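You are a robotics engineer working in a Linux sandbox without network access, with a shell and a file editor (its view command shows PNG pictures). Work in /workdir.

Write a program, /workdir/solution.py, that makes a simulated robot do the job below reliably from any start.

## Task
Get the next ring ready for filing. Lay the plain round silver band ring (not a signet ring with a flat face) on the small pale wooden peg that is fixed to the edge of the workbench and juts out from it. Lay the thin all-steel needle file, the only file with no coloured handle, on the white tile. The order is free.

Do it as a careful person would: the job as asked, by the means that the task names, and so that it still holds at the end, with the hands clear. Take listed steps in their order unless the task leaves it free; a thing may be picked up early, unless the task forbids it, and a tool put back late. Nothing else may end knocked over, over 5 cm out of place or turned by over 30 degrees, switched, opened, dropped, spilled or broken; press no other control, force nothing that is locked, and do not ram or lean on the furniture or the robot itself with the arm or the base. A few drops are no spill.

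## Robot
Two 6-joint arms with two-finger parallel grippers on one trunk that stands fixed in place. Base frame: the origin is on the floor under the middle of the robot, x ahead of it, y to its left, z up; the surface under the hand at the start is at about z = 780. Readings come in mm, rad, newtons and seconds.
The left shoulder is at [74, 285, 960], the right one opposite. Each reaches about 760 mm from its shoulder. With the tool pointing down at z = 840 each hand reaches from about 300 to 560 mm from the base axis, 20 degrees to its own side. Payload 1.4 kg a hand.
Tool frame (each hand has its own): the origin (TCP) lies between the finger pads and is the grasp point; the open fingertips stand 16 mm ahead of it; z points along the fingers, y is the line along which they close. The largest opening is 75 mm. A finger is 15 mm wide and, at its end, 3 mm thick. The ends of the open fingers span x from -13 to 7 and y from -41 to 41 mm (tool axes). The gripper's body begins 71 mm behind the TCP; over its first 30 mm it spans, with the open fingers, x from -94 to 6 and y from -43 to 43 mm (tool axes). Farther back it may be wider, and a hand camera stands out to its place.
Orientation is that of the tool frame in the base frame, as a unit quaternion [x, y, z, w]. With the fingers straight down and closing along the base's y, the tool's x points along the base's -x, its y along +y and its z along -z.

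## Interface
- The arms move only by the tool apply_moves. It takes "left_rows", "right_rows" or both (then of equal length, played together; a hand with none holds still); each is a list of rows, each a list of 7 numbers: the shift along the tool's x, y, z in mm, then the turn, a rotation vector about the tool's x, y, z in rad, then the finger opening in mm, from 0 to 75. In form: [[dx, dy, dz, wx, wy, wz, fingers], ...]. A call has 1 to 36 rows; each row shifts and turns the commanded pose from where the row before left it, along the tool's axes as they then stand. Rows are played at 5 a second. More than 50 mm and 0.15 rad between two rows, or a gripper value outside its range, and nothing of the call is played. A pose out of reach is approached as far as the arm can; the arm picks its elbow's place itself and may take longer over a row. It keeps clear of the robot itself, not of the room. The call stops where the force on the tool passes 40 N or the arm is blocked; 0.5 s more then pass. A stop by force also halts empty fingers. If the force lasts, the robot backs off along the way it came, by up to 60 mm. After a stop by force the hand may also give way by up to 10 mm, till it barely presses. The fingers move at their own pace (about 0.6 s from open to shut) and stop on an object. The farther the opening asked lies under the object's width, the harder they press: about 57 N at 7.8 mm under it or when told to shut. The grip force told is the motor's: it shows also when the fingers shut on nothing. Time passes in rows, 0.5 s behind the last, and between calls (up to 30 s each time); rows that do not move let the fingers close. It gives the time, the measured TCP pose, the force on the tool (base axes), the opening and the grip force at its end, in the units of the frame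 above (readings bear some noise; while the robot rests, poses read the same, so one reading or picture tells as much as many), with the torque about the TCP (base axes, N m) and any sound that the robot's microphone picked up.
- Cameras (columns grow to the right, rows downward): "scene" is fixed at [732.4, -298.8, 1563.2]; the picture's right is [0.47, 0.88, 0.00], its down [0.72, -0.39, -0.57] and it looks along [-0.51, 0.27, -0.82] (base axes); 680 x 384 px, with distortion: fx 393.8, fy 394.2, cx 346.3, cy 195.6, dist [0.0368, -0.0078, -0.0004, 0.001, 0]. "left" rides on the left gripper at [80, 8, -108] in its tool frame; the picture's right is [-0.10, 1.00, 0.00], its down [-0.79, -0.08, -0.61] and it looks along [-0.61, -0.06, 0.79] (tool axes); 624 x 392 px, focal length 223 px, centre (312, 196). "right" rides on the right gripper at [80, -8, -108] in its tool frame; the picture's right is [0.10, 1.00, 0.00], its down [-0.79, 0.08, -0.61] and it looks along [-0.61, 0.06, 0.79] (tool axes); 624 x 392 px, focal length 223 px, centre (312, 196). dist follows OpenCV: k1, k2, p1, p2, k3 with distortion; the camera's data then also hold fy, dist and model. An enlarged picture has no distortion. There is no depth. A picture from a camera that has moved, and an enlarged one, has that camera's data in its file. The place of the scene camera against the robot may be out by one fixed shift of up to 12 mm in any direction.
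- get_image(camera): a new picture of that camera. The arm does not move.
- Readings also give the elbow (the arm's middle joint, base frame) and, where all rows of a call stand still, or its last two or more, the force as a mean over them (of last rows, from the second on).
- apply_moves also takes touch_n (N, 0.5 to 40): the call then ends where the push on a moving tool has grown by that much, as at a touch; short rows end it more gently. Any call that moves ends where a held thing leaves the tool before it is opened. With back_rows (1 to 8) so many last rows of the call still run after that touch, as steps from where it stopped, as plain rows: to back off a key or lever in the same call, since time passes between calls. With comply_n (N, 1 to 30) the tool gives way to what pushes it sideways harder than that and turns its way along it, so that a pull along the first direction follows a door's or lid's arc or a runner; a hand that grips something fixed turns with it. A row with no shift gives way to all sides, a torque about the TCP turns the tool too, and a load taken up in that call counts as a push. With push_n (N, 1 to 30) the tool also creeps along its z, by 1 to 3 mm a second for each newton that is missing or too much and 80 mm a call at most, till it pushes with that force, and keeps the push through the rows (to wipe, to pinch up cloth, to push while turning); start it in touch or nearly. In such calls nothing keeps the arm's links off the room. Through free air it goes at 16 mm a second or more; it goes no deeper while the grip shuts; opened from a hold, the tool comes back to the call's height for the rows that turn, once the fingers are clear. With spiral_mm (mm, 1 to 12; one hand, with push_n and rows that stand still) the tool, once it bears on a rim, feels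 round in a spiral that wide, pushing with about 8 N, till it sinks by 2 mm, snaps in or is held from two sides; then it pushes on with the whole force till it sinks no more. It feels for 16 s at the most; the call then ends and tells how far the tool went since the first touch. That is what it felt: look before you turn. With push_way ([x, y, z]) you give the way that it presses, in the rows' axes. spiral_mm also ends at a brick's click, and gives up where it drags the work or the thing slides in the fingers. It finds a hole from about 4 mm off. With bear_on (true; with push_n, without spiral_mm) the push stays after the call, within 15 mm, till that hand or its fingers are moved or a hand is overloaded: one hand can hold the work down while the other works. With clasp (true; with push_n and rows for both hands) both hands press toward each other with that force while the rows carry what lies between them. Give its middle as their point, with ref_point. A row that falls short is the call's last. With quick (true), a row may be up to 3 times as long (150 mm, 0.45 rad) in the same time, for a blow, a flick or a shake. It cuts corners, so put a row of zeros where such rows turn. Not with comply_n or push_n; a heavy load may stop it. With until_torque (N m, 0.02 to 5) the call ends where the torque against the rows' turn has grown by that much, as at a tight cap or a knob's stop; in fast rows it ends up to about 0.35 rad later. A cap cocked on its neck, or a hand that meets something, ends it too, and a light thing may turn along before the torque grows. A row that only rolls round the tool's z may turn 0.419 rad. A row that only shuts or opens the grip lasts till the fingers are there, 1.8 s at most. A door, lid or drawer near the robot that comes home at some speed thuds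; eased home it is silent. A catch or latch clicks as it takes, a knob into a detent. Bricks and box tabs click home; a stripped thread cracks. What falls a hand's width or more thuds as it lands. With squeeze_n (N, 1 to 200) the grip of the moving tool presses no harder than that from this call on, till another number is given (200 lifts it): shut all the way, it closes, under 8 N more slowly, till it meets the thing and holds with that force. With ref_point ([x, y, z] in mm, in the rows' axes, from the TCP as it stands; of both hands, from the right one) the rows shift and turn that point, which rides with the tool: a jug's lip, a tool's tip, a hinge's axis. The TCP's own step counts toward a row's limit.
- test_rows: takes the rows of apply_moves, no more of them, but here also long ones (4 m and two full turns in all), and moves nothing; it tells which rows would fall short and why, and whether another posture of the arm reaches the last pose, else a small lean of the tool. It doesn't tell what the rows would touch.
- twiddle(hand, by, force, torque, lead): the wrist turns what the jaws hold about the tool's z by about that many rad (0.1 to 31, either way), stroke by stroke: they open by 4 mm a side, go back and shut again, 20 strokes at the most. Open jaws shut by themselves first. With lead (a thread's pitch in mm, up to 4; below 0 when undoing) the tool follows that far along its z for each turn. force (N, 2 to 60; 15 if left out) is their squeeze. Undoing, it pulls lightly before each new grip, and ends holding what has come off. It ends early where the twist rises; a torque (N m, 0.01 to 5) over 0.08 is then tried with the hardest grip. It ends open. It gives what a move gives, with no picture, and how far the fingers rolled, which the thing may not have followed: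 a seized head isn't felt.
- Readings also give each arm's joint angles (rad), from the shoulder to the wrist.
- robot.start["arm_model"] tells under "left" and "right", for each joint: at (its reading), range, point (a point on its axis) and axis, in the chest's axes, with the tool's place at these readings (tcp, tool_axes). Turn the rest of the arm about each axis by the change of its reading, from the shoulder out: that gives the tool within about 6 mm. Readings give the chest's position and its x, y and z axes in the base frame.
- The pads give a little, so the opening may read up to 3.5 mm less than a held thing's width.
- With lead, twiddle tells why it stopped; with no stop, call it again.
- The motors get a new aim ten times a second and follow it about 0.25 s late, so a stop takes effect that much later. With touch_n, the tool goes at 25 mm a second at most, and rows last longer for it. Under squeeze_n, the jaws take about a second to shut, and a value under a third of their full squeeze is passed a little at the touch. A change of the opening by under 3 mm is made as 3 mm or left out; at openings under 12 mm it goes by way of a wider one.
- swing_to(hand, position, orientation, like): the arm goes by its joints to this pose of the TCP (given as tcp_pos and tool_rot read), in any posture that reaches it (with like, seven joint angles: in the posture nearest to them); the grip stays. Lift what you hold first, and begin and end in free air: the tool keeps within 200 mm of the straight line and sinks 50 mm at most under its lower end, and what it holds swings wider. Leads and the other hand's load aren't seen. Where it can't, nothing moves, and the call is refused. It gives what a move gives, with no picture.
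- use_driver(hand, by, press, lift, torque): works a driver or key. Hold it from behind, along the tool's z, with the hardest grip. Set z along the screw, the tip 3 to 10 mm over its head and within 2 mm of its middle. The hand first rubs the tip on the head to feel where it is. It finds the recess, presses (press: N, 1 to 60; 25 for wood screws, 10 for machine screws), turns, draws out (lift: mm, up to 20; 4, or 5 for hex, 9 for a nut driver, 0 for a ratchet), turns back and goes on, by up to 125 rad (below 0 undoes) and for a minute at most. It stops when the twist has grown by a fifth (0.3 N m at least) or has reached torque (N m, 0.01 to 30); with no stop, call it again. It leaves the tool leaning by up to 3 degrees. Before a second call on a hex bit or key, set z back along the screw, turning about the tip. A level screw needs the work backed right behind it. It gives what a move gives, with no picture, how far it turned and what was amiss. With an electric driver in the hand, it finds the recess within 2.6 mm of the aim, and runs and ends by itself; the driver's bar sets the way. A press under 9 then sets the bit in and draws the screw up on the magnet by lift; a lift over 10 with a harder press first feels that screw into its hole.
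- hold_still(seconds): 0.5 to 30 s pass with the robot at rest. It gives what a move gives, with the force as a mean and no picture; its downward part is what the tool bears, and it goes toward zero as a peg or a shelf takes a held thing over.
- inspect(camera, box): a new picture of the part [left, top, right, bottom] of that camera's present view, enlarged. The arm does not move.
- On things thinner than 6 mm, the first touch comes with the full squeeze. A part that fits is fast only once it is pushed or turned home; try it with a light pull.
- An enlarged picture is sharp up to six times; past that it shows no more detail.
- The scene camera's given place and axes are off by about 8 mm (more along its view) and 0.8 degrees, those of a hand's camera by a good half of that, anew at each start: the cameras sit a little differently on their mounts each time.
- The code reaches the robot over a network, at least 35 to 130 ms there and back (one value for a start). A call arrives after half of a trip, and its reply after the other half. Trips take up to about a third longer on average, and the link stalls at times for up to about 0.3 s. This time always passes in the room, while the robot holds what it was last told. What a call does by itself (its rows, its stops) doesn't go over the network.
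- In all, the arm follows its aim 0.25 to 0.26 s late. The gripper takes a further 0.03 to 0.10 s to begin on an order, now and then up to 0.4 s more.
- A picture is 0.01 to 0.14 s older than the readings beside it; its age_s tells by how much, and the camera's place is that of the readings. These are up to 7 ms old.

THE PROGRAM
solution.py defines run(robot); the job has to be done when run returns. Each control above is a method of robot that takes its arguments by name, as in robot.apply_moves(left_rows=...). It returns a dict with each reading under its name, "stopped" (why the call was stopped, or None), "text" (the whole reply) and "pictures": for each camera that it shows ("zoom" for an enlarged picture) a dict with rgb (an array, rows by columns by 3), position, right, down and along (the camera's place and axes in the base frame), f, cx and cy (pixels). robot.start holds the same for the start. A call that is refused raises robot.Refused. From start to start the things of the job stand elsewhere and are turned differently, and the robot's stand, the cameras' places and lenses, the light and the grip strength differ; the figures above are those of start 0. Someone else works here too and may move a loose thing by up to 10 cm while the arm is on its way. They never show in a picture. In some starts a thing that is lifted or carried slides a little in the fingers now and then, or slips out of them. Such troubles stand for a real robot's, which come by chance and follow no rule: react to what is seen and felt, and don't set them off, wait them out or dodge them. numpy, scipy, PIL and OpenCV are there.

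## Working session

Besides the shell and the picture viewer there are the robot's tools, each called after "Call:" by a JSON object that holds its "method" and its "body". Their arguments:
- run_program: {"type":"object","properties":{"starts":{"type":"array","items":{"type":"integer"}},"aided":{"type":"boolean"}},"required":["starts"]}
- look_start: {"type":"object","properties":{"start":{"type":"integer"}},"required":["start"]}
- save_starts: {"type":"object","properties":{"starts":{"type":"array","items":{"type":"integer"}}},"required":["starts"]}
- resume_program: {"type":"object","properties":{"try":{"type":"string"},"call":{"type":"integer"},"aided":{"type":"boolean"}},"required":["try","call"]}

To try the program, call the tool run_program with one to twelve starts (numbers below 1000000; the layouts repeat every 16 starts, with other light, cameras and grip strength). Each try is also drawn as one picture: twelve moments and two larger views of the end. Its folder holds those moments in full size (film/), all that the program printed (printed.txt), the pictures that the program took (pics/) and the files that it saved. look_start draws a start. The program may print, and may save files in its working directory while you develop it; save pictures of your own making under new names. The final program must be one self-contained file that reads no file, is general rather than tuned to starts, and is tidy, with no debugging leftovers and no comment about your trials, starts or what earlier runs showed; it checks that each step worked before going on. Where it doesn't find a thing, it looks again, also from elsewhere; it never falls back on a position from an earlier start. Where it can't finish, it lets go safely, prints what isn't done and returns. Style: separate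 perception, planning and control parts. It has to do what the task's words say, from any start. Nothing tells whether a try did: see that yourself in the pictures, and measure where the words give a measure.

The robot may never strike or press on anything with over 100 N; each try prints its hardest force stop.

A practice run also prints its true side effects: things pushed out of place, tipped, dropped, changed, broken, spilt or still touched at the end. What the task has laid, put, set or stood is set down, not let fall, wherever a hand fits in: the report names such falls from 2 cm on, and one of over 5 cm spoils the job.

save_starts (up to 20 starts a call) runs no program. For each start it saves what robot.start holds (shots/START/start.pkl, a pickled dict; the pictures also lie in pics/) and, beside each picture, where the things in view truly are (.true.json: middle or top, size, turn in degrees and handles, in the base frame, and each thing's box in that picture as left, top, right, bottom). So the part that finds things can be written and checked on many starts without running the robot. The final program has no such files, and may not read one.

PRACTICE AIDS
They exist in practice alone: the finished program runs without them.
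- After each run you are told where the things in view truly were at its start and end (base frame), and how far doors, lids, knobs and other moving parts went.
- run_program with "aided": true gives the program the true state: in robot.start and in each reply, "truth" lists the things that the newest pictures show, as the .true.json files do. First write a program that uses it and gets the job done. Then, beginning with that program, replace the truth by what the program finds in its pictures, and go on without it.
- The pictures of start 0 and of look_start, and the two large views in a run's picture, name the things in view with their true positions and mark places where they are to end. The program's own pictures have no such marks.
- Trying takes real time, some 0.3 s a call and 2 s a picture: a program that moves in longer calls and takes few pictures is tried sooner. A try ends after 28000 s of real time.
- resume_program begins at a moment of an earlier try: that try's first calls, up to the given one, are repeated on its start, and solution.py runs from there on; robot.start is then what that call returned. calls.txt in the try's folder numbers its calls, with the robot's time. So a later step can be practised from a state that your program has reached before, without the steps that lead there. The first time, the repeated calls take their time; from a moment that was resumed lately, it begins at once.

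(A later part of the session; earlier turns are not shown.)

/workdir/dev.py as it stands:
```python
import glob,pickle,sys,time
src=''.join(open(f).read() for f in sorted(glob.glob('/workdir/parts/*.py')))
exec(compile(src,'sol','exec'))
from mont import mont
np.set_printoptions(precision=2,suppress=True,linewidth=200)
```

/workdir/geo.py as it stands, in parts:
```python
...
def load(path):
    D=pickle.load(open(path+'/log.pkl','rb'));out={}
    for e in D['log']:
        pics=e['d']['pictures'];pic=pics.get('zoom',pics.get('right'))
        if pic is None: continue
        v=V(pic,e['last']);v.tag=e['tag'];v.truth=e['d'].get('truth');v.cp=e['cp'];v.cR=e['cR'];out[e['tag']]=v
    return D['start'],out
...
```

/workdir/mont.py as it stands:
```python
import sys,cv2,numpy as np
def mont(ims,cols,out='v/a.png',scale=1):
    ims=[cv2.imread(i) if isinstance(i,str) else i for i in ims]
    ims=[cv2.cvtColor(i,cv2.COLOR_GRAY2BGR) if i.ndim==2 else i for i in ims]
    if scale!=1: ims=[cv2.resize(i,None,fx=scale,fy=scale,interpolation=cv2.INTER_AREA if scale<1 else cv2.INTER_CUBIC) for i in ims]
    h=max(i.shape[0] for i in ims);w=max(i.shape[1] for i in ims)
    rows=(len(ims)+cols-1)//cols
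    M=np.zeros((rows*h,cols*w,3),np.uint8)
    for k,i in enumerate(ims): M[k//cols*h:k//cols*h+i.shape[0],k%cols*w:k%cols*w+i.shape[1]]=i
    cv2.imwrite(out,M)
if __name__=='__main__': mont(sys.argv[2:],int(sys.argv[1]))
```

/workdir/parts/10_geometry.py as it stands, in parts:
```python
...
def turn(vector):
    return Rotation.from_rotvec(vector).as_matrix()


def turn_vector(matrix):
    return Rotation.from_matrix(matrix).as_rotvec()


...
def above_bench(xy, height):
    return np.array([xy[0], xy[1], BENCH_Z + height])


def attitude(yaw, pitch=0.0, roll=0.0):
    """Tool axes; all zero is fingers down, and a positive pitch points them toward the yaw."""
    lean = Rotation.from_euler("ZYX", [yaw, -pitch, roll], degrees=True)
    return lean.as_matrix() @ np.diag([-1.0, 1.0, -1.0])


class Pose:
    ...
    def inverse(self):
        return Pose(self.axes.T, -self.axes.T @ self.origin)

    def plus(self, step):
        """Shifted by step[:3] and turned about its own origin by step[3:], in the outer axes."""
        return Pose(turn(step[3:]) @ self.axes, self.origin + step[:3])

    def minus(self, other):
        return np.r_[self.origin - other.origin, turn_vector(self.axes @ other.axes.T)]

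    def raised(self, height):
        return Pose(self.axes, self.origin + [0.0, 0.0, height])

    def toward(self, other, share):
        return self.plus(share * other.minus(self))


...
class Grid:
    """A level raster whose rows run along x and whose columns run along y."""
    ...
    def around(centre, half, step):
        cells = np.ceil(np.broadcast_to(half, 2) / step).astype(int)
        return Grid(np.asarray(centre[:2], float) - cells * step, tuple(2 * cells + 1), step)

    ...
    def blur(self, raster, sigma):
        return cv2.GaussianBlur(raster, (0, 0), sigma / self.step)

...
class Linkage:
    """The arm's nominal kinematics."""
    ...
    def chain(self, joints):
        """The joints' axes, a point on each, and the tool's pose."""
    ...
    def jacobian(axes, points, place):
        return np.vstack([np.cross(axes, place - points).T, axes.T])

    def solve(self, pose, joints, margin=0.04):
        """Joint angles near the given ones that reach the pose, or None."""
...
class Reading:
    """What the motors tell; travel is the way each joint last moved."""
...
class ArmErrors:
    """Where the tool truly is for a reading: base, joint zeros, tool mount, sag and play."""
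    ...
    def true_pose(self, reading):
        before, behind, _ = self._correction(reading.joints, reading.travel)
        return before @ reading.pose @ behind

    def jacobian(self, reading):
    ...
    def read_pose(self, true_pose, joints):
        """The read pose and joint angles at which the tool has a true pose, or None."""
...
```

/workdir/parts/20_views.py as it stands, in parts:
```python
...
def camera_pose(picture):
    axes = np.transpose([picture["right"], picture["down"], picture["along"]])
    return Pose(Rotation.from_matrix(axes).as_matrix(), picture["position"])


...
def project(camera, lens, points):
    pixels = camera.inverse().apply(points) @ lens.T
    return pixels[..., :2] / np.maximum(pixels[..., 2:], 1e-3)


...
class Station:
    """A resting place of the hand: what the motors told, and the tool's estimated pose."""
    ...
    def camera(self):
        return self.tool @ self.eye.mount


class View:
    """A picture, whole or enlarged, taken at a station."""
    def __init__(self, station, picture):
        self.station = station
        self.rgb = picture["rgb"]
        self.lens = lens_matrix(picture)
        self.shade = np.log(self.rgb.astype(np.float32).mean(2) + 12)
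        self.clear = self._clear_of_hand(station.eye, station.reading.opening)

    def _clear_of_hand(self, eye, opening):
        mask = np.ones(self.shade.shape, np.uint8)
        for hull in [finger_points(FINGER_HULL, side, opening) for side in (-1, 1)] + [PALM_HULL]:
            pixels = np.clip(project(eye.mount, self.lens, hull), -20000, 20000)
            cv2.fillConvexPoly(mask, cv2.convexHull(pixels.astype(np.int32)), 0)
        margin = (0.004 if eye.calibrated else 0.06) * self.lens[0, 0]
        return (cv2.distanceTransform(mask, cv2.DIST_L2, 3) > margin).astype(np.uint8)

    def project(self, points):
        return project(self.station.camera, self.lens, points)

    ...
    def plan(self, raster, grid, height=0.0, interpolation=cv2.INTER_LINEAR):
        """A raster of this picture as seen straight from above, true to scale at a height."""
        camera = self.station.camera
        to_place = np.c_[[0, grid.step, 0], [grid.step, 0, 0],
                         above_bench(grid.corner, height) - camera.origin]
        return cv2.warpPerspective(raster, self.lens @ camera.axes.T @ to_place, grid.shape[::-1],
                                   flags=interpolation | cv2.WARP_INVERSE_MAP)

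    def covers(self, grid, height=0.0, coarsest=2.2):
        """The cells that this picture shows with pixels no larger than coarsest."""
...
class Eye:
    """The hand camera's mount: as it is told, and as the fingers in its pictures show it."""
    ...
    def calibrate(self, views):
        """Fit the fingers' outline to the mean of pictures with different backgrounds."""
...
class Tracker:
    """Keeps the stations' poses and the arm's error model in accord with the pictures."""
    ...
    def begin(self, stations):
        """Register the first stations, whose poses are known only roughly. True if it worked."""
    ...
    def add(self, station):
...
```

```bash
cd /workdir; rm -f gt.pkl; cat > t3.py <<'E'
from dev import *
for r in ['runs/005_start0','runs/005_start3','runs/005_start5']:
    D=pickle.load(open(r+'/log.pkl','rb'));st=D['start'];lk=Linkage(st);prev=lk.rest
    E=[];S=[]
    for e in D['log']:
        if e['tag'][0]!='v': continue
        l=e['last'];q=np.array(l['right_joint angles'])[lk.moving]
        meas=Pose(Rotation.from_quat(l['right_tool_rot']).as_matrix(),l['right_tcp_pos']);cmd=Pose(e['cR'],e['cp'])
        ax,pt,tool=lk.chain(q);J=lk.jacobian(ax,pt,tool.origin)
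        dq=np.linalg.solve(J,cmd.minus(meas));E.append(dq*1000);S.append(q-prev);prev=q
        if r[-1]=='0': print(e['tag'],np.round(dq*1000,1),np.round(S[-1],2),tool.minus(meas)[:3])
    E=np.array(E);S=np.array(S)
    for j in range(6):
        p=S[:,j]>0.02;n=S[:,j]<-0.02
        print(r,j,'+ %.1f±%.1f  - %.1f±%.1f'%(E[p,j].mean(),E[p,j].std(),E[n,j].mean(),E[n,j].std()))
E
python3 t3.py
```

```text
v0 [ 3.5 10.4  0.5  6.  -3.7  6. ] [ 0.21  0.21  0.07  0.14 -0.08  0.19] [-0.24 -0.25  0.04]
v1 [  6.8  11.9 -11.3   6.6  -6.6   9. ] [ 0.18  0.07 -0.11  0.02 -0.07  0.16] [ 0.14 -0.07 -0.16]
v2 [  6.   18.9 -16.1   6.2  -6.6   7.9] [ 0.16  0.11 -0.2   0.06 -0.06  0.15] [-0.34 -0.44  0.19]
v4 [ -1.7 -10.5   9.6  -9.1   5.9  -1.5] [-0.08 -0.14  0.44 -0.26  0.02 -0.07] [ 0.18 -0.12  0.45]
v5 [  2.7 -15.7   9.8  -6.4  -3.   12.1] [-0.14 -0.14  0.21 -0.17 -0.12  0.37] [ 0.08 -0.28  0.09]
v6 [ 2.8  5.2 -3.6  0.7  5.5 -1.9] [ 0.29  0.19 -0.3   0.24  0.27 -0.71] [-0.19  0.02 -0.13]
v7 [ -5.6 -15.7   9.5  -9.3  -5.7   5. ] [-0.15 -0.14  0.39 -0.27 -0.14  0.33] [-0.32 -0.57 -0.38]
v8 [  7.  -14.    8.4  -3.5   7.9   8.1] [ 0.02 -0.16  0.08 -0.18  0.09  0.06] [ 0.17 -0.25 -0.19]
v9 [ 4.8 -8.4 -4.6 -7.9  6.9 -0.9] [ 0.21 -0.05 -0.07 -0.02  0.08 -0.56] [-0.27  0.32 -0.02]
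v10 [ 5.8 -8.   3.6 -3.6  2.2 -2.7] [ 0.1  -0.05  0.05 -0.02  0.01 -0.68] [ 0.24 -0.03  0.08]
v11 [ -5.4  -2.7   7.1  -9.1 -11.8  -8.1] [-0.09 -0.18  0.17 -0.15 -0.3  -0.37] [-0.09  0.22 -0.11]
v12 [ -1.7   3.4  13.1 -14.7  -2.7   2.8] [-0.    0.06  0.06 -0.13 -0.01 -0.01] [0.19 0.05 0.45]
v13 [-6.2  5.6 -2.4 -1.7  6.1  3.7] [-0.21  0.02 -0.19  0.02  0.13  0.61] [ 0.01 -0.27 -0.17]
v14 [-2.6  8.8 -3.1 -2.7  3.3  4.3] [-0.06  0.43 -0.6   0.47  0.18  0.61] [-0.42 -0.16  0.14]
v15 [  2.7 -13.5  11.   -8.8   6.1   3.1] [ 0.01 -0.27  0.42 -0.48  0.04  0.01] [-0.27 -0.51  0.14]
v16 [-6.8 11.7 -3.7 -0.8 -3.9 -6.1] [-0.05  0.54 -0.96  0.74 -0.03 -0.05] [-0.38 -0.31 -0.45]
v17 [ -8.6 -13.4   2.9  -5.4   0.2  -9.1] [-0.02 -0.21  0.47 -0.59  0.01 -0.02] [ 0.29 -0.25  0.13]
v18 [-3.5  5.1  5.7 -3.2 -4.2 -8.8] [-0.01  0.26 -0.45  0.16  0.   -0.01] [ 0.41 -0.58  0.43]
v19 [ -3.7  12.8  -1.8 -10.3  10.6   6.9] [-0.    0.07 -0.02 -0.04  0.04  0.15] [ 0.43 -0.25  0.18]
v20 [ -3.  -13.8  -1.5   1.8  -5.3   0.9] [-0.16 -0.07 -0.14  0.57 -0.05  0.03] [ 0.01 -0.18  0.6 ]
v21 [-4.1 -6.6  0.9 -0.8 -8.1  2.1] [-0.22 -0.32  0.59 -0.16 -0.22  0.13] [ 0.02 -0.22  0.01]
v24 [-4.5 14.8 -1.9  3.   3.3 -1.1] [0.41 0.02 0.04 0.21 0.04 0.02] [ 0.23 -0.46  0.1 ]
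v25 [ -6.5 -10.5   9.7 -10.1   3.6  -7.2] [-0.18 -0.05  0.11 -0.01  0.07 -0.16] [-0.   -0.17 -0.05]
runs/005_start0 0 + 4.0±3.5  - -3.9±2.8
runs/005_start0 1 + 9.9±4.5  - -11.1±3.9
runs/005_start0 2 + 6.5±4.5  - -4.2±5.6
runs/005_start0 3 + 2.0±3.6  - -7.7±3.7
runs/005_start0 4 + 5.9±2.3  - -6.1±2.5
runs/005_start0 5 + 5.4±3.6  - -4.1±2.8
runs/005_start3 0 + -0.1±4.3  - -4.2±1.9
runs/005_start3 1 + 12.9±5.0  - -12.8±4.6
runs/005_start3 2 + 4.1±8.9  - -7.9±9.9
runs/005_start3 3 + 3.3±8.5  - -4.5±6.5
runs/005_start3 4 + 2.1±2.3  - -5.5±1.5
runs/005_start3 5 + 4.3±4.1  - -7.3±3.4
runs/005_start5 0 + 1.7±2.7  - -6.0±2.0
runs/005_start5 1 + 8.6±4.2  - -12.5±4.3
runs/005_start5 2 + 5.2±6.4  - -2.2±6.8
runs/005_start5 3 + 2.0±4.1  - -6.4±4.3
runs/005_start5 4 + 3.6±2.1  - -7.2±2.2
runs/005_start5 5 + 4.2±2.9  - -8.8±3.2
```

```bash
cd /workdir; cat > t4.py <<'E'
from dev import *
D=pickle.load(open('runs/005_start0/log.pkl','rb'));L={e['tag']:e for e in D['log']}
g=lambda t:list(L[t]['d']['pictures'].values())[0]['rgb'][...,::-1].copy()
mont([g(t) for t in ['v1','z4','v7','z12','v14','v17']],2)
E
python3 t4.py
```

```text
(no output)
```

View /workdir/v/a.png

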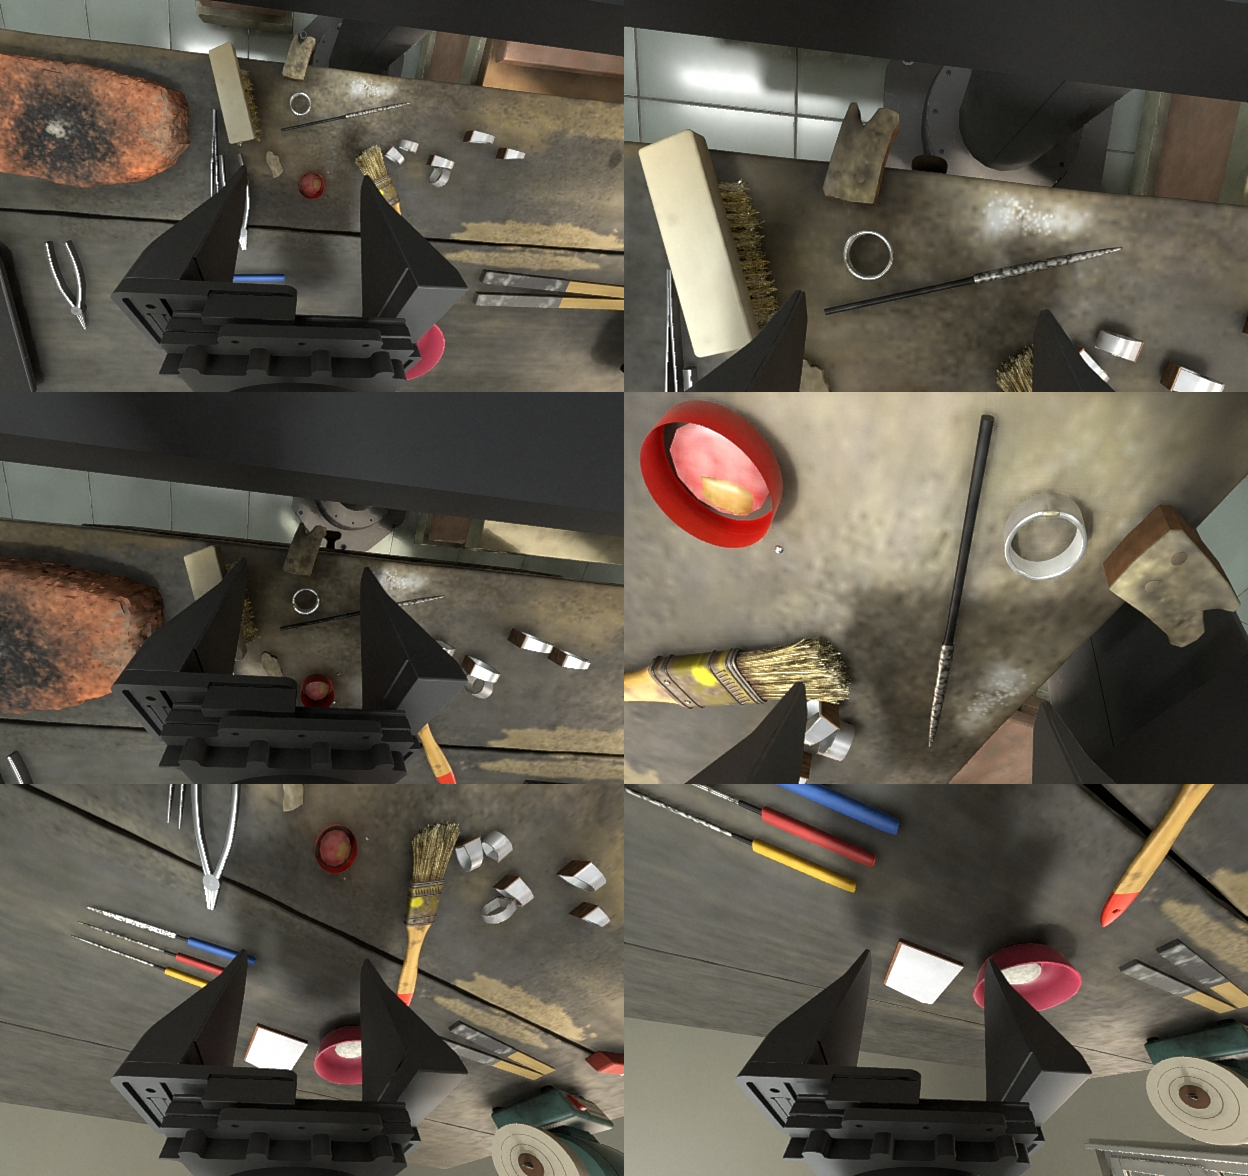

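```bash
cd /workdir; cat > parts/50_control.py <<'E'
# ======================================================================================
# Control
# ======================================================================================

class Trouble(Exception):
    """A step didn't go as planned."""


class Hand:
    """One arm as its readings know it. Rows add to the command, so that is kept track of."""

    ROW_TURN, MOST_ROWS = 0.1, 36

    def __init__(self, robot, side):
        self.robot, self.side = robot, side
        self._note(robot.start)
        self.command, self.grip = self.pose, WIDE_OPEN

    def _note(self, reply):
        axes = Rotation.from_quat(reply[self.side + "_tool_rot"]).as_matrix()
        self.pose = Pose(axes, reply[self.side + "_tcp_pos"])
        self.joints = np.array(reply[self.side + "_joint angles"])
        self.opening = reply[self.side + "_grip_width"]
        self.force = np.array(reply[self.side + "_force"])

    def _rows(self, poses, grip):
        steps = (a.inverse() @ b for a, b in zip([self.command] + poses, poses))
        return {self.side + "_rows": [np.r_[step.origin, turn_vector(step.axes), grip].tolist()
                                      for step in steps]}

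    def reaches(self, waypoints, grip):
        return "every row is in reach" in self.robot.test_rows(**self._rows(waypoints, grip))["text"]

    def move(self, waypoints, grip=None, stride=25.0, pause=1, **options):
        """Go through the waypoints on straight lines. False if the arm stopped short."""
        self.grip = self.grip if grip is None else grip
        poses = []
        for first, last in zip([self.command] + waypoints, waypoints):
            way = last.minus(first)
            count = 1 + int(max(np.linalg.norm(way[:3]) / stride,
                                np.linalg.norm(way[3:]) / self.ROW_TURN))
            poses += [first.toward(last, (k + 1) / count) for k in range(count)]
        poses += [(waypoints or [self.command])[-1]] * pause
        for k in range(0, len(poses), self.MOST_ROWS):
            part = poses[k:k + self.MOST_ROWS]
            reply = self.robot.apply_moves(**self._rows(part, self.grip), **options)
            self._note(reply)
            if reply["stopped"] or "out of reach" in reply["text"]:
                self.command = self.pose
                return False
            self.command = part[-1]
        return True


class Arm:
    """The working arm and its camera, in the corrected frame."""

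    def __init__(self, robot):
        self.robot = robot
        self.hand = Hand(robot, SIDE)
        self.linkage = Linkage(robot.start)
        self.errors = ArmErrors(self.linkage)
        self.tracker = Tracker(self.errors)
        self.eye = Eye(self.hand.pose, robot.start["pictures"][SIDE])
        self.joints, self.travel = self.linkage.rest, np.zeros(6)

    def _reading(self, pose):
        return Reading(pose, self.joints, self.travel, self.hand.opening)

    @property
    def tool(self):
        return self.errors.true_pose(self._reading(self.hand.pose))

    def drive(self, read_poses, **options):
        arrived = self.hand.move(read_poses, **options)
        joints = self.hand.joints[self.linkage.moving]
        moved = np.abs(joints - self.joints) > 0.0025
        self.joints, self.travel = joints, np.where(moved, np.sign(joints - self.joints), self.travel)
        return arrived

    def read_poses(self, poses):
        """The read poses for true ones, or None if the arm can't take them one after another."""
        joints, found = self.joints, []
        for pose in poses:
            solution = self.errors.read_pose(pose, joints)
            if solution is None:
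                return None
            found.append(solution[0])
            joints = solution[1]
        return found

    def reaches(self, poses, grip):
        read_poses = self.read_poses(poses)
        return read_poses is not None and self.hand.reaches(read_poses, grip)

    def go(self, poses, **options):
        read_poses = self.read_poses(poses)
        if read_poses is None or not self.drive(read_poses, **options):
            raise Trouble("the arm was stopped on its way")

    def nudge(self, step, **options):
        return self.drive([self.hand.command.plus(step)], **options)

    def station(self):
        """Take a whole picture where the hand now rests."""
        picture = self.robot.get_image(camera=SIDE)["pictures"][SIDE]
        reading = self._reading(camera_pose(picture) @ self.eye.told.inverse())
        station = Station(reading, self.errors.true_pose(reading), self.eye)
        station.overview = View(station, picture)
        return station

    def close_up(self, station, points):
        """An enlarged picture that just holds the points."""
        size = np.array(station.overview.shade.shape[::-1])
        pixels = station.overview.project(np.asarray(points))
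        low, high = pixels.min(0), pixels.max(0)
        half = size / 2 * np.clip(((high - low) / size).max(), 1 / 6, 1)
        middle = np.clip((low + high) / 2, half, size - half)
        box = np.round(np.r_[middle - half, middle + half]).astype(int).tolist()
        return View(station, self.robot.inspect(camera=SIDE, box=box)["pictures"]["zoom"])


E
python3 - <<'E'
import re
s=open('/workdir/parts/20_views.py').read()
s=s.replace('''        self.clear = self._clear_of_hand(station.eye, station.reading.opening)

    def _clear_of_hand(self, eye, opening):
        mask = np.ones(self.shade.shape, np.uint8)
''','''        self.mask_hand()

    def mask_hand(self):
        """Mark the pixels that are clear of the gripper."""
        eye, opening = self.station.eye, self.station.reading.opening
        mask = np.ones(self.shade.shape, np.uint8)
''').replace('''        return (cv2.distanceTransform(mask, cv2.DIST_L2, 3) > margin).astype(np.uint8)''','''        self.clear = (cv2.distanceTransform(mask, cv2.DIST_L2, 3) > margin).astype(np.uint8)''')
open('/workdir/parts/20_views.py','w').write(s)
E
cat > mk.sh <<'E'
#!/bin/bash
# ./mk.sh [devfile]: parts (+ dev hook) -> solution.py
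cd /workdir; cat parts/*.py $1 > solution.py; python3 -c "import ast;ast.parse(open('solution.py').read())"
E
chmod +x mk.sh
cat > exp/rec.py <<'E'
import pickle
np.set_printoptions(precision=2,suppress=True,linewidth=200)
class Rec:
    def __init__(s,robot):
        s.r=robot;s.start=robot.start;s.Refused=robot.Refused;s.calls=[]
    def __getattr__(s,name):
        f=getattr(s.r,name)
        def g(**kw):
            d=f(**kw);s.calls.append((name,kw,d));return d
        return g
    def save(s):
        pickle.dump(dict(start=s.start,calls=s.calls),open('calls.pkl','wb'))
def dumpviews(views,extra=None,name='views.pkl'):
    out={}
    for t,v in views.items():
        st=v.station
        out[t]=dict(rgb=v.rgb,lens=v.lens,tool=(st.tool.axes,st.tool.origin),mount=(st.eye.mount.axes,st.eye.mount.origin),opening=st.reading.opening,read=(st.reading.pose.axes,st.reading.pose.origin))
    pickle.dump(dict(views=out,extra=extra),open(name,'wb'))
def box(c,h,z=0):
    h=np.broadcast_to(h,2)
    return [above_bench((c[0]+a*h[0],c[1]+b*h[1]),z) for a in(-1,1) for b in(-1,1)]
E
cat > exp/d1.py <<'E'
def run(robot):
    T={t['name']:t for t in robot.start['truth']['things']} if isinstance(robot.start['truth'],dict) else {t['name']:t for t in robot.start['truth']}
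    robot=Rec(robot)
    Hand(robot,'left').move([Pose(attitude(0),[300,300,960])])
    arm=Arm(robot);V={};S=[]
    for k,(p,y,pi) in enumerate([((300,-220,900),0,-25),((300,-150,900),0,-25),((300,-80,900),0,-25),((260,-120,860),30,-25),((260,-180,860),0,-25)]):
        arm.drive([Pose(attitude(y,pi),p)]);s=arm.station();S.append(s);V['v%d'%k]=s.overview
        V['z%d'%k]=arm.close_up(s,box((240,-140),(65,100)))
    ok=arm.eye.calibrate([s.overview for s in S])
    for v in V.values(): v.mask_hand()
    print(ok,arm.tracker.begin(S))
    ring=T['plain band ring']['centre'] if 'plain band ring' in T else None
    for k,(p,y,pi) in enumerate([((400,-220,900),0,0),((420,-80,900),20,5),((500,-180,880),0,15),((520,-110,870),20,20)],5):
        arm.go([Pose(attitude(y,pi),p)]);s=arm.station();arm.tracker.add(s);V['v%d'%k]=s.overview
        if k>6: V['z%d'%k]=arm.close_up(s,box((575,-97),70))
    arm.go([Pose(attitude(20,0),(380,-140,880)),Pose(attitude(20,-25),(260,-140,860))])
    for n,tp in enumerate([Pose(attitude(20,-25),(240,-150,830)),Pose(attitude(20,-25),(240,-150,815)),Pose(attitude(30,-25),(205,-168,830)),Pose(attitude(30,-25),(205,-168,815))]):
        if n%2==0: arm.go([tp])
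        else: arm.nudge(tp.minus(arm.tool),stride=8)
        o=[]
        for i in range(5):
            m=tp.minus(arm.tool);o.append('%s %.1f'%(np.round(m[:3],1),np.degrees(np.linalg.norm(m[3:]))));arm.nudge(m)
        print(*o,sep='|')
        if n%2==0:
            s=arm.station();arm.tracker.add(s);V['h%d'%n]=s.overview;V['hz%d'%n]=arm.close_up(s,box((220,-150),(45,60)))
        else: arm.go([tp.raised(30)])
    dumpviews(V,T);robot.save()
E
cat exp/rec.py exp/d1.py > exp/cur.py; ./mk.sh exp/cur.py
```

```text
(no output)
```

Call:
{"method": "run_program", "body": {"starts": [0,5], "aided": true}}

```text
start 0: the program ran to its end; ended at 57 s after 57 calls; force stops 0; side effects: none; picture: runs/007_start0/film.png
truly, at the start (base frame, mm): plain band ring middle [238.0, -163.0, 785.0], turned -103.0 degrees; bench pin middle [198.0, -168.0, 786.0], turned -90.0 degrees; half-round needle file middle [245.0, -115.0, 782.0], turned 107.0 degrees; white tile top [575.0, -97.0, 786.0], turned -94.0 degrees; signet ring middle [254.0, 29.0, 792.0], turned -96.0 degrees; signet ring middle [283.0, -6.0, 791.0], turned -100.0 degrees; signet ring middle [299.0, -4.0, 790.0], turned 158.0 degrees; signet ring middle [267.0, 72.0, 790.0], turned -92.0 degrees; signet ring middle [268.0, -46.0, 788.0], turned 78.0 degrees; flat-nose pliers middle [350.0, -228.0, 784.0], turned 9.0 degrees; signet ring middle [281.0, -58.0, 789.0], turned -126.0 degrees; flat-nose pliers handle middle [350.0, -217.0, 783.0], turned to 0.0 degrees (shut 0.0, open 28.0); tweezers arm middle [296.0, -251.0, 784.0], turned to 0.0 degrees (shut 0.0, open 4.0); steel tweezers middle [304.0, -247.0, 784.0], turned -1.0 degrees; soldering brick middle [281.0, -364.0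, 798.0], turned -90.0 degrees; paintbrush middle [357.0, -38.0, 784.0], turned -147.0 degrees
truly, at the end (base frame, mm): plain band ring middle [238.0, -163.0, 785.0], turned -103.0 degrees; bench pin middle [198.0, -168.0, 786.0], turned -90.0 degrees; half-round needle file middle [245.0, -115.0, 782.0], turned 107.0 degrees; white tile top [575.0, -97.0, 786.0], turned -94.0 degrees; brass wire brush middle [241.0, -224.0, 798.0], turned -165.0 degrees; crucible shard middle [302.0, -186.0, 782.0], turned -90.0 degrees; red bottle cap middle [320.0, -145.0, 786.0], turned -90.0 degrees; steel tweezers middle [304.0, -247.0, 784.0], turned -1.0 degrees; tweezers arm middle [296.0, -251.0, 784.0], turned to 0.0 degrees (shut 0.0, open 4.0); signet ring middle [281.0, -58.0, 789.0], turned -126.0 degrees; signet ring middle [268.0, -46.0, 788.0], turned 78.0 degrees; flat-nose pliers handle middle [350.0, -217.0, 783.0], turned to 0.0 degrees (shut 0.0, open 28.0); flat-nose pliers middle [350.0, -228.0, 784.0], turned 9.0 degrees; signet ring middle [283.0, -6.0, 791.0], turned -100.0 degrees; paintbrush middle [357.0, -38.0, 784.0], turned -147.0 degrees; rouge bar middle [370.0, 370.0, 791.0], turned -75.0 degrees
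truly, parts that move: flat-nose pliers handle turns from 0 (shut) to 28 (open) degrees: 0 at the start, 0 to 0 on the way, 0 at the end; tweezers arm turns from 0 (shut) to 4 (open) degrees: 0 at the start, 0 to 0 on the way, 0 at the end; round-nose pliers handle turns from 0 (shut) to 28 (open) degrees: 0 at the start, 0 to 0 on the way, 0 at the end; catch drawer slides from 0 (shut) to 270 (open) mm: 0 at the start, 0 to 0 on the way, 0 at the end
True True
[-1.3  2.6 -1.7] 0.3|[-0.7 -0.2 -1.4] 0.2|[-0.3 -1.2  0.5] 0.3|[ 0.  -0.8  0.8] 0.3|[-0.6 -0.2  0.7] 0.2
[-0.4 -0.2 -3.3] 0.1|[ 0.1 -0.1  0.7] 0.3|[1.5 0.5 2.2] 0.3|[1.3 0.8 1.8] 0.4|[1.2 0.3 1.7] 0.3
[-0.1 -0.4 -0.8] 1.1|[0.9 1.  0.6] 0.5|[1.  1.  0.7] 0.6|[-0.4  0.2 -0.2] 0.6|[-0.6  0.1 -0.2] 0.5
[-1.4 -1.2 -3.1] 0.1|[-0.4 -0.6 -0.3] 0.1|[1.1 0.4 1. ] 0.4|[0.7 0.6 1.1] 0.2|[0.6 0.6 0.9] 0.2

start 5: the program ran to its end; ended at 57 s after 57 calls; force stops 0; side effects: none; picture: runs/007_start5/film.png
truly, at the start (base frame, mm): plain band ring middle [211.0, -145.0, 785.0], turned 49.0 degrees; bench pin middle [198.0, -168.0, 786.0], turned -90.0 degrees; half-round needle file middle [245.0, -115.0, 782.0], turned 107.0 degrees; white tile top [575.0, -97.0, 786.0], turned -94.0 degrees; signet ring middle [254.0, 29.0, 792.0], turned -96.0 degrees; signet ring middle [283.0, -6.0, 791.0], turned -100.0 degrees; signet ring middle [299.0, -4.0, 790.0], turned 158.0 degrees; signet ring middle [267.0, 72.0, 790.0], turned -92.0 degrees; signet ring middle [268.0, -46.0, 788.0], turned 78.0 degrees; signet ring middle [281.0, -58.0, 789.0], turned -126.0 degrees; paintbrush middle [357.0, -38.0, 784.0], turned -147.0 degrees; brass wire brush middle [241.0, -223.0, 798.0], turned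 -165.0 degrees; tweezers arm middle [296.0, -251.0, 784.0], turned to 0.0 degrees (shut 0.0, open 4.0); steel tweezers middle [304.0, -247.0, 784.0], turned -1.0 degrees; flat-nose pliers middle [350.0, -228.0, 784.0], turned 9.0 degrees; flat-nose pliers handle middle [350.0, -217.0, 783.0], turned to 0.0 degrees (shut 0.0, open 28.0)
truly, at the end (base frame, mm): plain band ring middle [211.0, -145.0, 785.0], turned 49.0 degrees; bench pin middle [198.0, -168.0, 786.0], turned -90.0 degrees; half-round needle file middle [245.0, -115.0, 782.0], turned 107.0 degrees; white tile top [575.0, -97.0, 786.0], turned -94.0 degrees; brass wire brush middle [241.0, -223.0, 798.0], turned -165.0 degrees; crucible shard middle [302.0, -186.0, 782.0], turned -90.0 degrees; steel tweezers middle [304.0, -247.0, 784.0], turned -1.0 degrees; red bottle cap middle [320.0, -145.0, 786.0], turned -90.0 degrees; tweezers arm middle [296.0, -251.0, 784.0], turned to 0.0 degrees (shut 0.0, open 4.0); signet ring middle [281.0, -58.0, 789.0], turned -126.0 degrees; signet ring middle [268.0, -46.0, 788.0], turned 78.0 degrees; flat-nose pliers handle middle [350.0, -217.0, 783.0], turned to 0.0 degrees (shut 0.0, open 28.0); flat-nose pliers middle [350.0, -228.0, 784.0], turned 9.0 degrees; paintbrush middle [357.0, -38.0, 784.0], turned -147.0 degrees; signet ring middle [283.0, -6.0, 791.0], turned -100.0 degrees; rouge bar middle [370.0, 370.0, 791.0], turned -75.0 degrees
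truly, parts that move: tweezers arm turns from 0 (shut) to 4 (open) degrees: 0 at the start, 0 to 0 on the way, 0 at the end; flat-nose pliers handle turns from 0 (shut) to 28 (open) degrees: 0 at the start, 0 to 0 on the way, 0 at the end; polisher switch turns from 13 (shut) to -13 (open) degrees: 13 at the start, 13 to 13 on the way, 13 at the end; polishing mop turns from 0 (shut) to 360 (open) degrees: -0 at the start, -0 to -0 on the way, -0 at the end
True True
[-2.7  3.   0.9] 0.3|[1.2 0.3 0.8] 0.3|[0.9 0.2 1. ] 0.2|[0.9 0.3 0.9] 0.2|[-0.3 -0.4 -0. ] 0.1
[-2.5 -2.5 -5.5] 1.1|[ 0.2 -0.5 -0.1] 0.1|[ 0.3 -0.1  0.2] 0.1|[0.5 0.2 0.1] 0.1|[0.6 0.2 0.1] 0.1
[0.5 1.  0.9] 1.1|[ 0.4 -0.4  0.8] 0.1|[ 0.1 -0.4  0.1] 0.1|[-0.3  0.1  0.1] 0.2|[-0.2  0.1  0.1] 0.2
[-2.2 -1.  -4.1] 0.5|[ 0.4 -0.  -0.7] 0.1|[-0.1  0.2  0.7] 0.1|[0.  0.2 0.6] 0.1|[0.  0.2 0.5] 0.1
```

```bash
cd /workdir; cat > t5.py <<'E'
from dev import *
D=pickle.load(open('runs/007_start0/calls.pkl','rb'));st=D['start'];lk=Linkage(st)
cmd=Pose(Rotation.from_quat(st['right_tool_rot']).as_matrix(),st['right_tcp_pos']);told=cmd.inverse()@camera_pose(st['pictures']['right'])
pq=None
for i,(n,kw,d) in enumerate(D['calls']):
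    if n=='apply_moves' and 'right_rows' in kw:
        for r in kw['right_rows']: cmd=cmd@Pose(turn(r[3:6]),r[:3])
        q=np.array(d['right_joint angles'])[lk.moving];meas=Pose(Rotation.from_quat(d['right_tool_rot']).as_matrix(),d['right_tcp_pos'])
        ax,pt,tool=lk.chain(q);J=lk.jacobian(ax,pt,tool.origin);dq=np.linalg.solve(J,cmd.minus(meas))
        if i>26: print(i,'%.1f'%d['time'],cmd.origin,meas.origin,np.round(dq*1000),np.round((q-pq)*1000),d['right_force'])
        pq=q
    if n=='get_image': print('   pic',((camera_pose(d['pictures']['right'])@told.inverse()).origin-meas.origin))
E
python3 t5.py
```

```text
   pic [-0.54  0.11  0.65]
   pic [-0.54 -0.2   0.75]
   pic [-0.55  0.2   0.75]
   pic [-0.34 -0.54  0.75]
   pic [-0.45  0.02  0.84]
   pic [-0.02 -0.19  0.2 ]
   pic [-0.01 -0.47  0.29]
   pic [-0.2   0.05 -0.35]
   pic [-0.   -0.28 -0.5 ]
27 30.1 [ 239.68 -151.03  834.14] [ 240.6 -153.   835.9] [ 4.  3.  3. -8. -6.  4.] [   7.    0.  162. -138.   -7.   11.] [1.5, 1.0, 1.6]
28 31.0 [ 238.4  -148.41  832.44] [ 240.  -150.2  835.6] [  6.   5.   6. -12.  -5.   5.] [ 5.  0.  0. -5. -9.  3.] [0.5, 0.5, 1.1]
29 32.0 [ 237.72 -148.58  831.05] [ 239.6 -149.2  833.7] [ 3.  7.  5. -6. -4.  3.] [  4.   0.   7. -11.   0.   2.] [1.3, 0.1, 0.8]
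30 33.0 [ 237.41 -149.74  831.54] [ 239.3 -149.6  833.4] [ 1.  9.  1.  1. -3.  2.] [-2.  0.  2. -2.  0.  0.] [-0.3, -1.1, 0.9]
31 34.0 [ 237.41 -150.5   832.33] [ 239.9 -150.2  833.5] [ 2. 10. -0.  6. -3.  3.] [-2.  0.  0.  0.  0. -2.] [0.1, 0.5, 0.5]
32 35.0 [ 236.82 -150.66  833.01] [ 238.3 -151.   833.9] [ 3.  9. -3.  5. -1.  4.] [2. 4. 0. 7. 0. 2.] [-1.8, -1.7, 0.1]
   pic [-0.54 -0.25  0.82]
35 36.8 [ 237.77 -150.18  818.21] [ 239.6 -150.2  822.3] [ 3. 13.  3. -8. -1.  3.] [  0.  30.   2. -33.   0.   0.] [0.7, 0.0, 2.0]
36 37.8 [ 237.37 -150.41  814.92] [ 239.1 -150.3  818.3] [  3.   8.   6. -10.   0.   2.] [  0.  10.   5. -12.   0.   0.] [0.5, 0.4, 0.8]
37 38.8 [ 237.44 -150.52  815.63] [ 237.7 -150.9  816.8] [ 3.  3.  0. -3.  1.  1.] [ 0.  0.  9. -9.  0.  0.] [0.7, 0.8, 0.3]
38 39.8 [ 238.9  -150.03  817.85] [ 237.9 -151.2  817.2] [ 4. -3. -3. -0.  3.  1.] [-2.  0. -2.  2.  0.  0.] [-1.5, -2.4, -0.2]
39 40.8 [ 240.17 -149.23  819.66] [ 238.  -150.7  817.3] [ 1. -8. -6.  3.  2.  0.] [ 4. -2.  0.  0.  2.  0.] [-1.2, -0.6, -0.9]
40 41.7 [ 241.33 -148.95  821.37] [ 239.6 -150.4  818.5] [  3. -10.  -5.   4.   2.   1.] [-4. -3. -3.  4.  0.  0.] [1.1, 0.4, -1.8]
41 42.9 [ 239.94 -151.13  849.17] [ 237.2 -152.8  845.3] [  0.  -9. -12.   9.   1.   1.] [ -1. -60. -21.  90.  -2.  -4.] [-0.8, 1.3, -2.1]
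42 44.1 [ 204.86 -169.39  834.27] [ 204.8 -168.7  835.2] [  4.  -8.  10. -12.   6.  -6.] [ 71. -75. 174. -94.  37. -83.] [2.6, 1.7, -2.2]
43 45.1 [ 204.76 -169.82  833.43] [ 203.8 -170.1  833.7] [  8.  -9.   5. -10.  12.   1.] [  2.  -7.  14. -14.   3. -13.] [3.3, 1.2, -1.0]
44 46.0 [ 205.66 -168.86  834.05] [ 203.7 -170.1  833.6] [  5. -10.   1.  -8.   9.   6.] [7. 0. 0. 0. 9. 4.] [2.2, 1.3, -1.9]
45 47.0 [ 206.64 -167.87  834.76] [ 205.1 -169.3  834.5] [ 3. -3. -3. -3.  4.  8.] [-2. -7.  0. -3. -2.  0.] [-1.0, -0.8, -0.9]
46 48.0 [ 206.24 -167.67  834.53] [ 205.3 -169.2  834.5] [ 4.  3. -7.  2.  2.  4.] [-2.  2. -2.  1.  0.  9.] [-2.9, -2.9, 0.1]
47 49.0 [ 205.63 -167.56  834.29] [ 205.2 -168.9  834.6] [  3.  10. -10.   6.  -2.  -0.] [ 2. -2.  0.  0.  0.  0.] [-0.8, -1.2, 0.2]
   pic [-0.37 -0.47  0.68]
50 50.8 [ 205.17 -167.85  818.46] [ 206.  -168.   821.7] [ 1. 11.  2. -8. -3. -1.] [  0.  44.   2. -38.  -1.  -4.] [0.3, 0.7, 1.7]
51 51.8 [ 203.72 -169.09  815.38] [ 204.9 -168.6  818.9] [ -1.  10.   6. -11.  -4.  -2.] [  2.   2.  11. -12.   0.  -2.] [0.4, 0.6, 0.9]
52 52.8 [ 203.35 -169.73  815.08] [ 204.1 -170.3  817.6] [ 1. 10. -0. -5. -4.  1.] [-4.  0.  8. -9.  0. -3.] [-0.2, 0.3, 0.3]
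53 53.7 [ 204.41 -169.37  816.08] [ 204.5 -170.5  817.5] [ 2. 12. -7.  2. -3.  4.] [-3.  0.  0.  0. -2.  0.] [-0.4, 1.0, 0.7]
54 54.7 [ 205.07 -168.81  817.17] [ 204.6 -170.5  817.7] [  3.  13. -13.   8.  -1.   8.] [ 0.  0. -1.  2.  0.  0.] [-2.3, -1.0, 0.9]
55 55.7 [ 205.62 -168.25  818.07] [ 205.6 -169.6  818.9] [ 2. 11. -9.  5. -2.  9.] [ 0.  2. -9.  7.  2.  2.] [-2.0, -1.0, 0.1]
56 56.9 [ 205.02 -169.57  848.81] [ 203.8 -171.8  845.6] [  3. -13.  -5.   5.  -2.   2.] [ -2. -65. -23.  99.   0.  -2.] [1.8, 3.3, -3.8]
```

```bash
cd /workdir; cat >> dev.py <<'E'
class _E: calibrated=True
def loadviews(path):
    D=pickle.load(open(path,'rb'));out={}
    for t,v in D['views'].items():
        e=_E();e.mount=Pose(*v['mount'])
        s=Station(Reading(Pose(*v['read']),None,None,v['opening']),Pose(*v['tool']),e);L=v['lens']
        out[t]=View(s,dict(rgb=v['rgb'],f=L[0,0],cx=L[0,2]+.5,cy=L[1,2]+.5))
    return out,D['extra']
def bgr(x): return np.ascontiguousarray(x[...,::-1])
def gray(x,lo=None,hi=None):
    lo=np.percentile(x,1) if lo is None else lo;hi=np.percentile(x,99.7) if hi is None else hi
    return np.clip((x-lo)/(hi-lo+1e-9)*255,0,255).astype(np.uint8)
E
cat > conv.py <<'E'
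from dev import *
exec(open('exp/rec.py').read())
for r in sorted(glob.glob('runs/005_*')):
    D=pickle.load(open(r+'/log.pkl','rb'));st=D['start'];L={e['tag']:e for e in D['log']}
    lk=Linkage(st);er=ArmErrors(lk);tr=Tracker(er)
    eye=Eye(Pose(Rotation.from_quat(st['right_tool_rot']).as_matrix(),st['right_tcp_pos']),st['pictures']['right'])
    prev=lk.rest;ST={}
    for t,e in L.items():
        if t[0]!='v': continue
        pic=e['d']['pictures']['right'];q=np.array(e['last']['right_joint angles'])[lk.moving]
        rd=Reading(camera_pose(pic)@eye.told.inverse(),q,np.sign(q-prev),e['last']['right_grip_width']);prev=q
        s=Station(rd,rd.pose,eye);s.overview=View(s,pic);ST[t]=s
    first=['v0','v1','v2','v6','v4'];eye.calibrate([ST[t].overview for t in first])
    for s in ST.values(): s.overview.mask_hand()
    tr.begin([ST[t] for t in first]);V={'v%d'%k:ST[t].overview for k,t in enumerate(first)}
    for t,n in [('v21','v5'),('v14','v6'),('v16','v7'),('v17','v8'),('v18','v9'),('v8','h0'),('v7','h2'),('v12','h3'),('v11','h4')]:
        s=ST[t];s.tool=er.true_pose(s.reading);tr.add(s);V[n]=s.overview
    for z,n in [('1','z1'),('4','z4'),('8','hz0'),('12','hz3'),('17','z8')]: V[n]=View(ST['v'+z],L['z'+z]['d']['pictures']['zoom'])
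    tt=st['truth'];tt=tt['things'] if isinstance(tt,dict) else tt
    dumpviews(V,{t['name']:t for t in tt},r+'/views.pkl')
E
python3 conv.py; cat > t6.py <<'E'
from dev import *
ims=[]
g=Grid.around((250,-140),(85,130),0.7)
for p in sorted(glob.glob('runs/00[57]*/views.pkl')):
    V,T=loadviews(p)
    st=[];w=[]
    for k in range(5):
        v=V['v%d'%k];c=v.covers(g,5);a=v.plan(v.rgb,g,5,cv2.INTER_CUBIC).astype(np.float32);a[~c]=np.nan;st.append(a)
    ims.append(bgr(np.nan_to_num(np.nanmean(st,0)).astype(np.uint8)))
mont(ims,3,scale=1.3)
E
python3 t6.py 2>/dev/null
```

```text
(no output)
```

View /workdir/v/a.png

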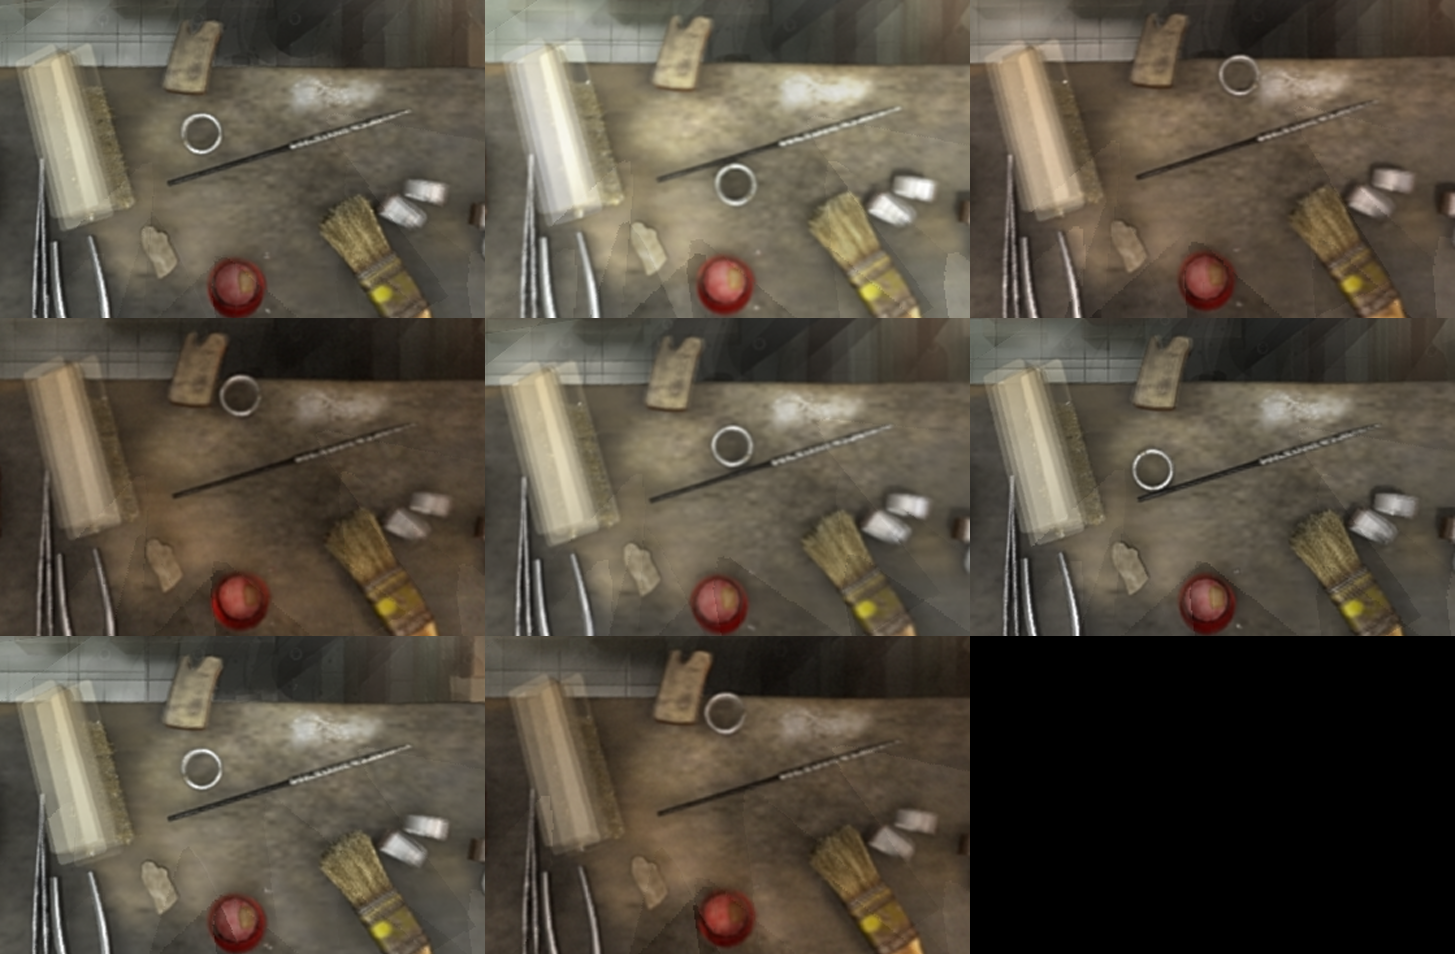

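```bash
cd /workdir; cat > t7.py <<'E'
from dev import *
def feather(v,grid,h):
    c=v.covers(grid,h).astype(np.uint8)
    return c.astype(np.float32)
def sweep(views,grid,levels,fine=0.6,broad=4.0,win=1.5):
    costs=[]
    feats=[]
    for v in views:
        col=np.log(v.rgb.astype(np.float32)+12)
        px=np.linalg.norm(v.station.camera.origin[2]-BENCH_Z)/v.lens[0,0]
        sh=col.mean(2)
        hp=cv2.GaussianBlur(sh,(0,0),fine/px)-cv2.GaussianBlur(sh,(0,0),broad/px)
        hp=hp/np.sqrt(cv2.GaussianBlur(hp*hp,(0,0),2.5/px)+0.02**2)
        ch=cv2.GaussianBlur(np.dstack([col[...,0]-col[...,2],col[...,1]-col[...,2],sh*0.5]),(0,0),1.0/px)
        feats.append(np.dstack([hp,ch*6]))
    for h in levels:
        P=[v.plan(f,grid,h) for v,f in zip(views,feats)];C=[v.covers(grid,h) for v in views]
        tot=np.zeros(grid.shape,np.float32);n=np.zeros(grid.shape,np.float32)
        for i,j in itertools.combinations(range(len(views)),2):
            d=P[i]-P[j];d=d*d
            c=np.minimum(d[...,0],1.0)+np.minimum(d[...,1:].sum(2),1.0)*0.7
            m=C[i]&C[j];tot+=c*m;n+=m
        costs.append(grid.blur((tot+0.1)/(n+0.1),win))
    return np.array(costs)
def sgm(C,p1,p2):
    S=np.zeros_like(C)
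    for ax in (1,2):
        for rev in (1,-1):
            c=np.moveaxis(C,ax,0)[::rev];s=np.moveaxis(S,ax,0)[::rev];L=np.zeros_like(c[0])
            for k in range(len(c)):
                m=L.min(0);b=np.minimum(L,m+p2);b[1:]=np.minimum(b[1:],L[:-1]+p1);b[:-1]=np.minimum(b[:-1],L[1:]+p1)
                L=c[k]+b-m;s[k]+=L
    return S
if __name__=='__main__':
  ims=[]
  g=Grid.around((250,-140),(90,130),1.0);lv=np.arange(-4,44,2.0)
  for p in sorted(glob.glob('runs/00[57]*/views.pkl')):
    V,T=loadviews(p);t0=time.time()
    C=sweep([V['v%d'%k] for k in range(5)],g,lv,win=1.0)
    C=np.concatenate([C,np.full((1,)+g.shape,0.62,np.float32)])
    S=sgm(C,0.3,1.2);k=S.argmin(0);Hh=np.r_[lv,-10][k]
    im=cv2.applyColorMap(gray(Hh,-6,42),cv2.COLORMAP_TURBO);im[k==len(lv)]=0
    ims.append(im);print(time.time()-t0)
  mont(ims,3,scale=1.8)
E
python3 t7.py
```

```text
0.4063999652862549
0.3977539539337158
0.34918880462646484
0.3583977222442627
0.37949681282043457
0.3948369026184082
0.36922383308410645
0.3773345947265625
```

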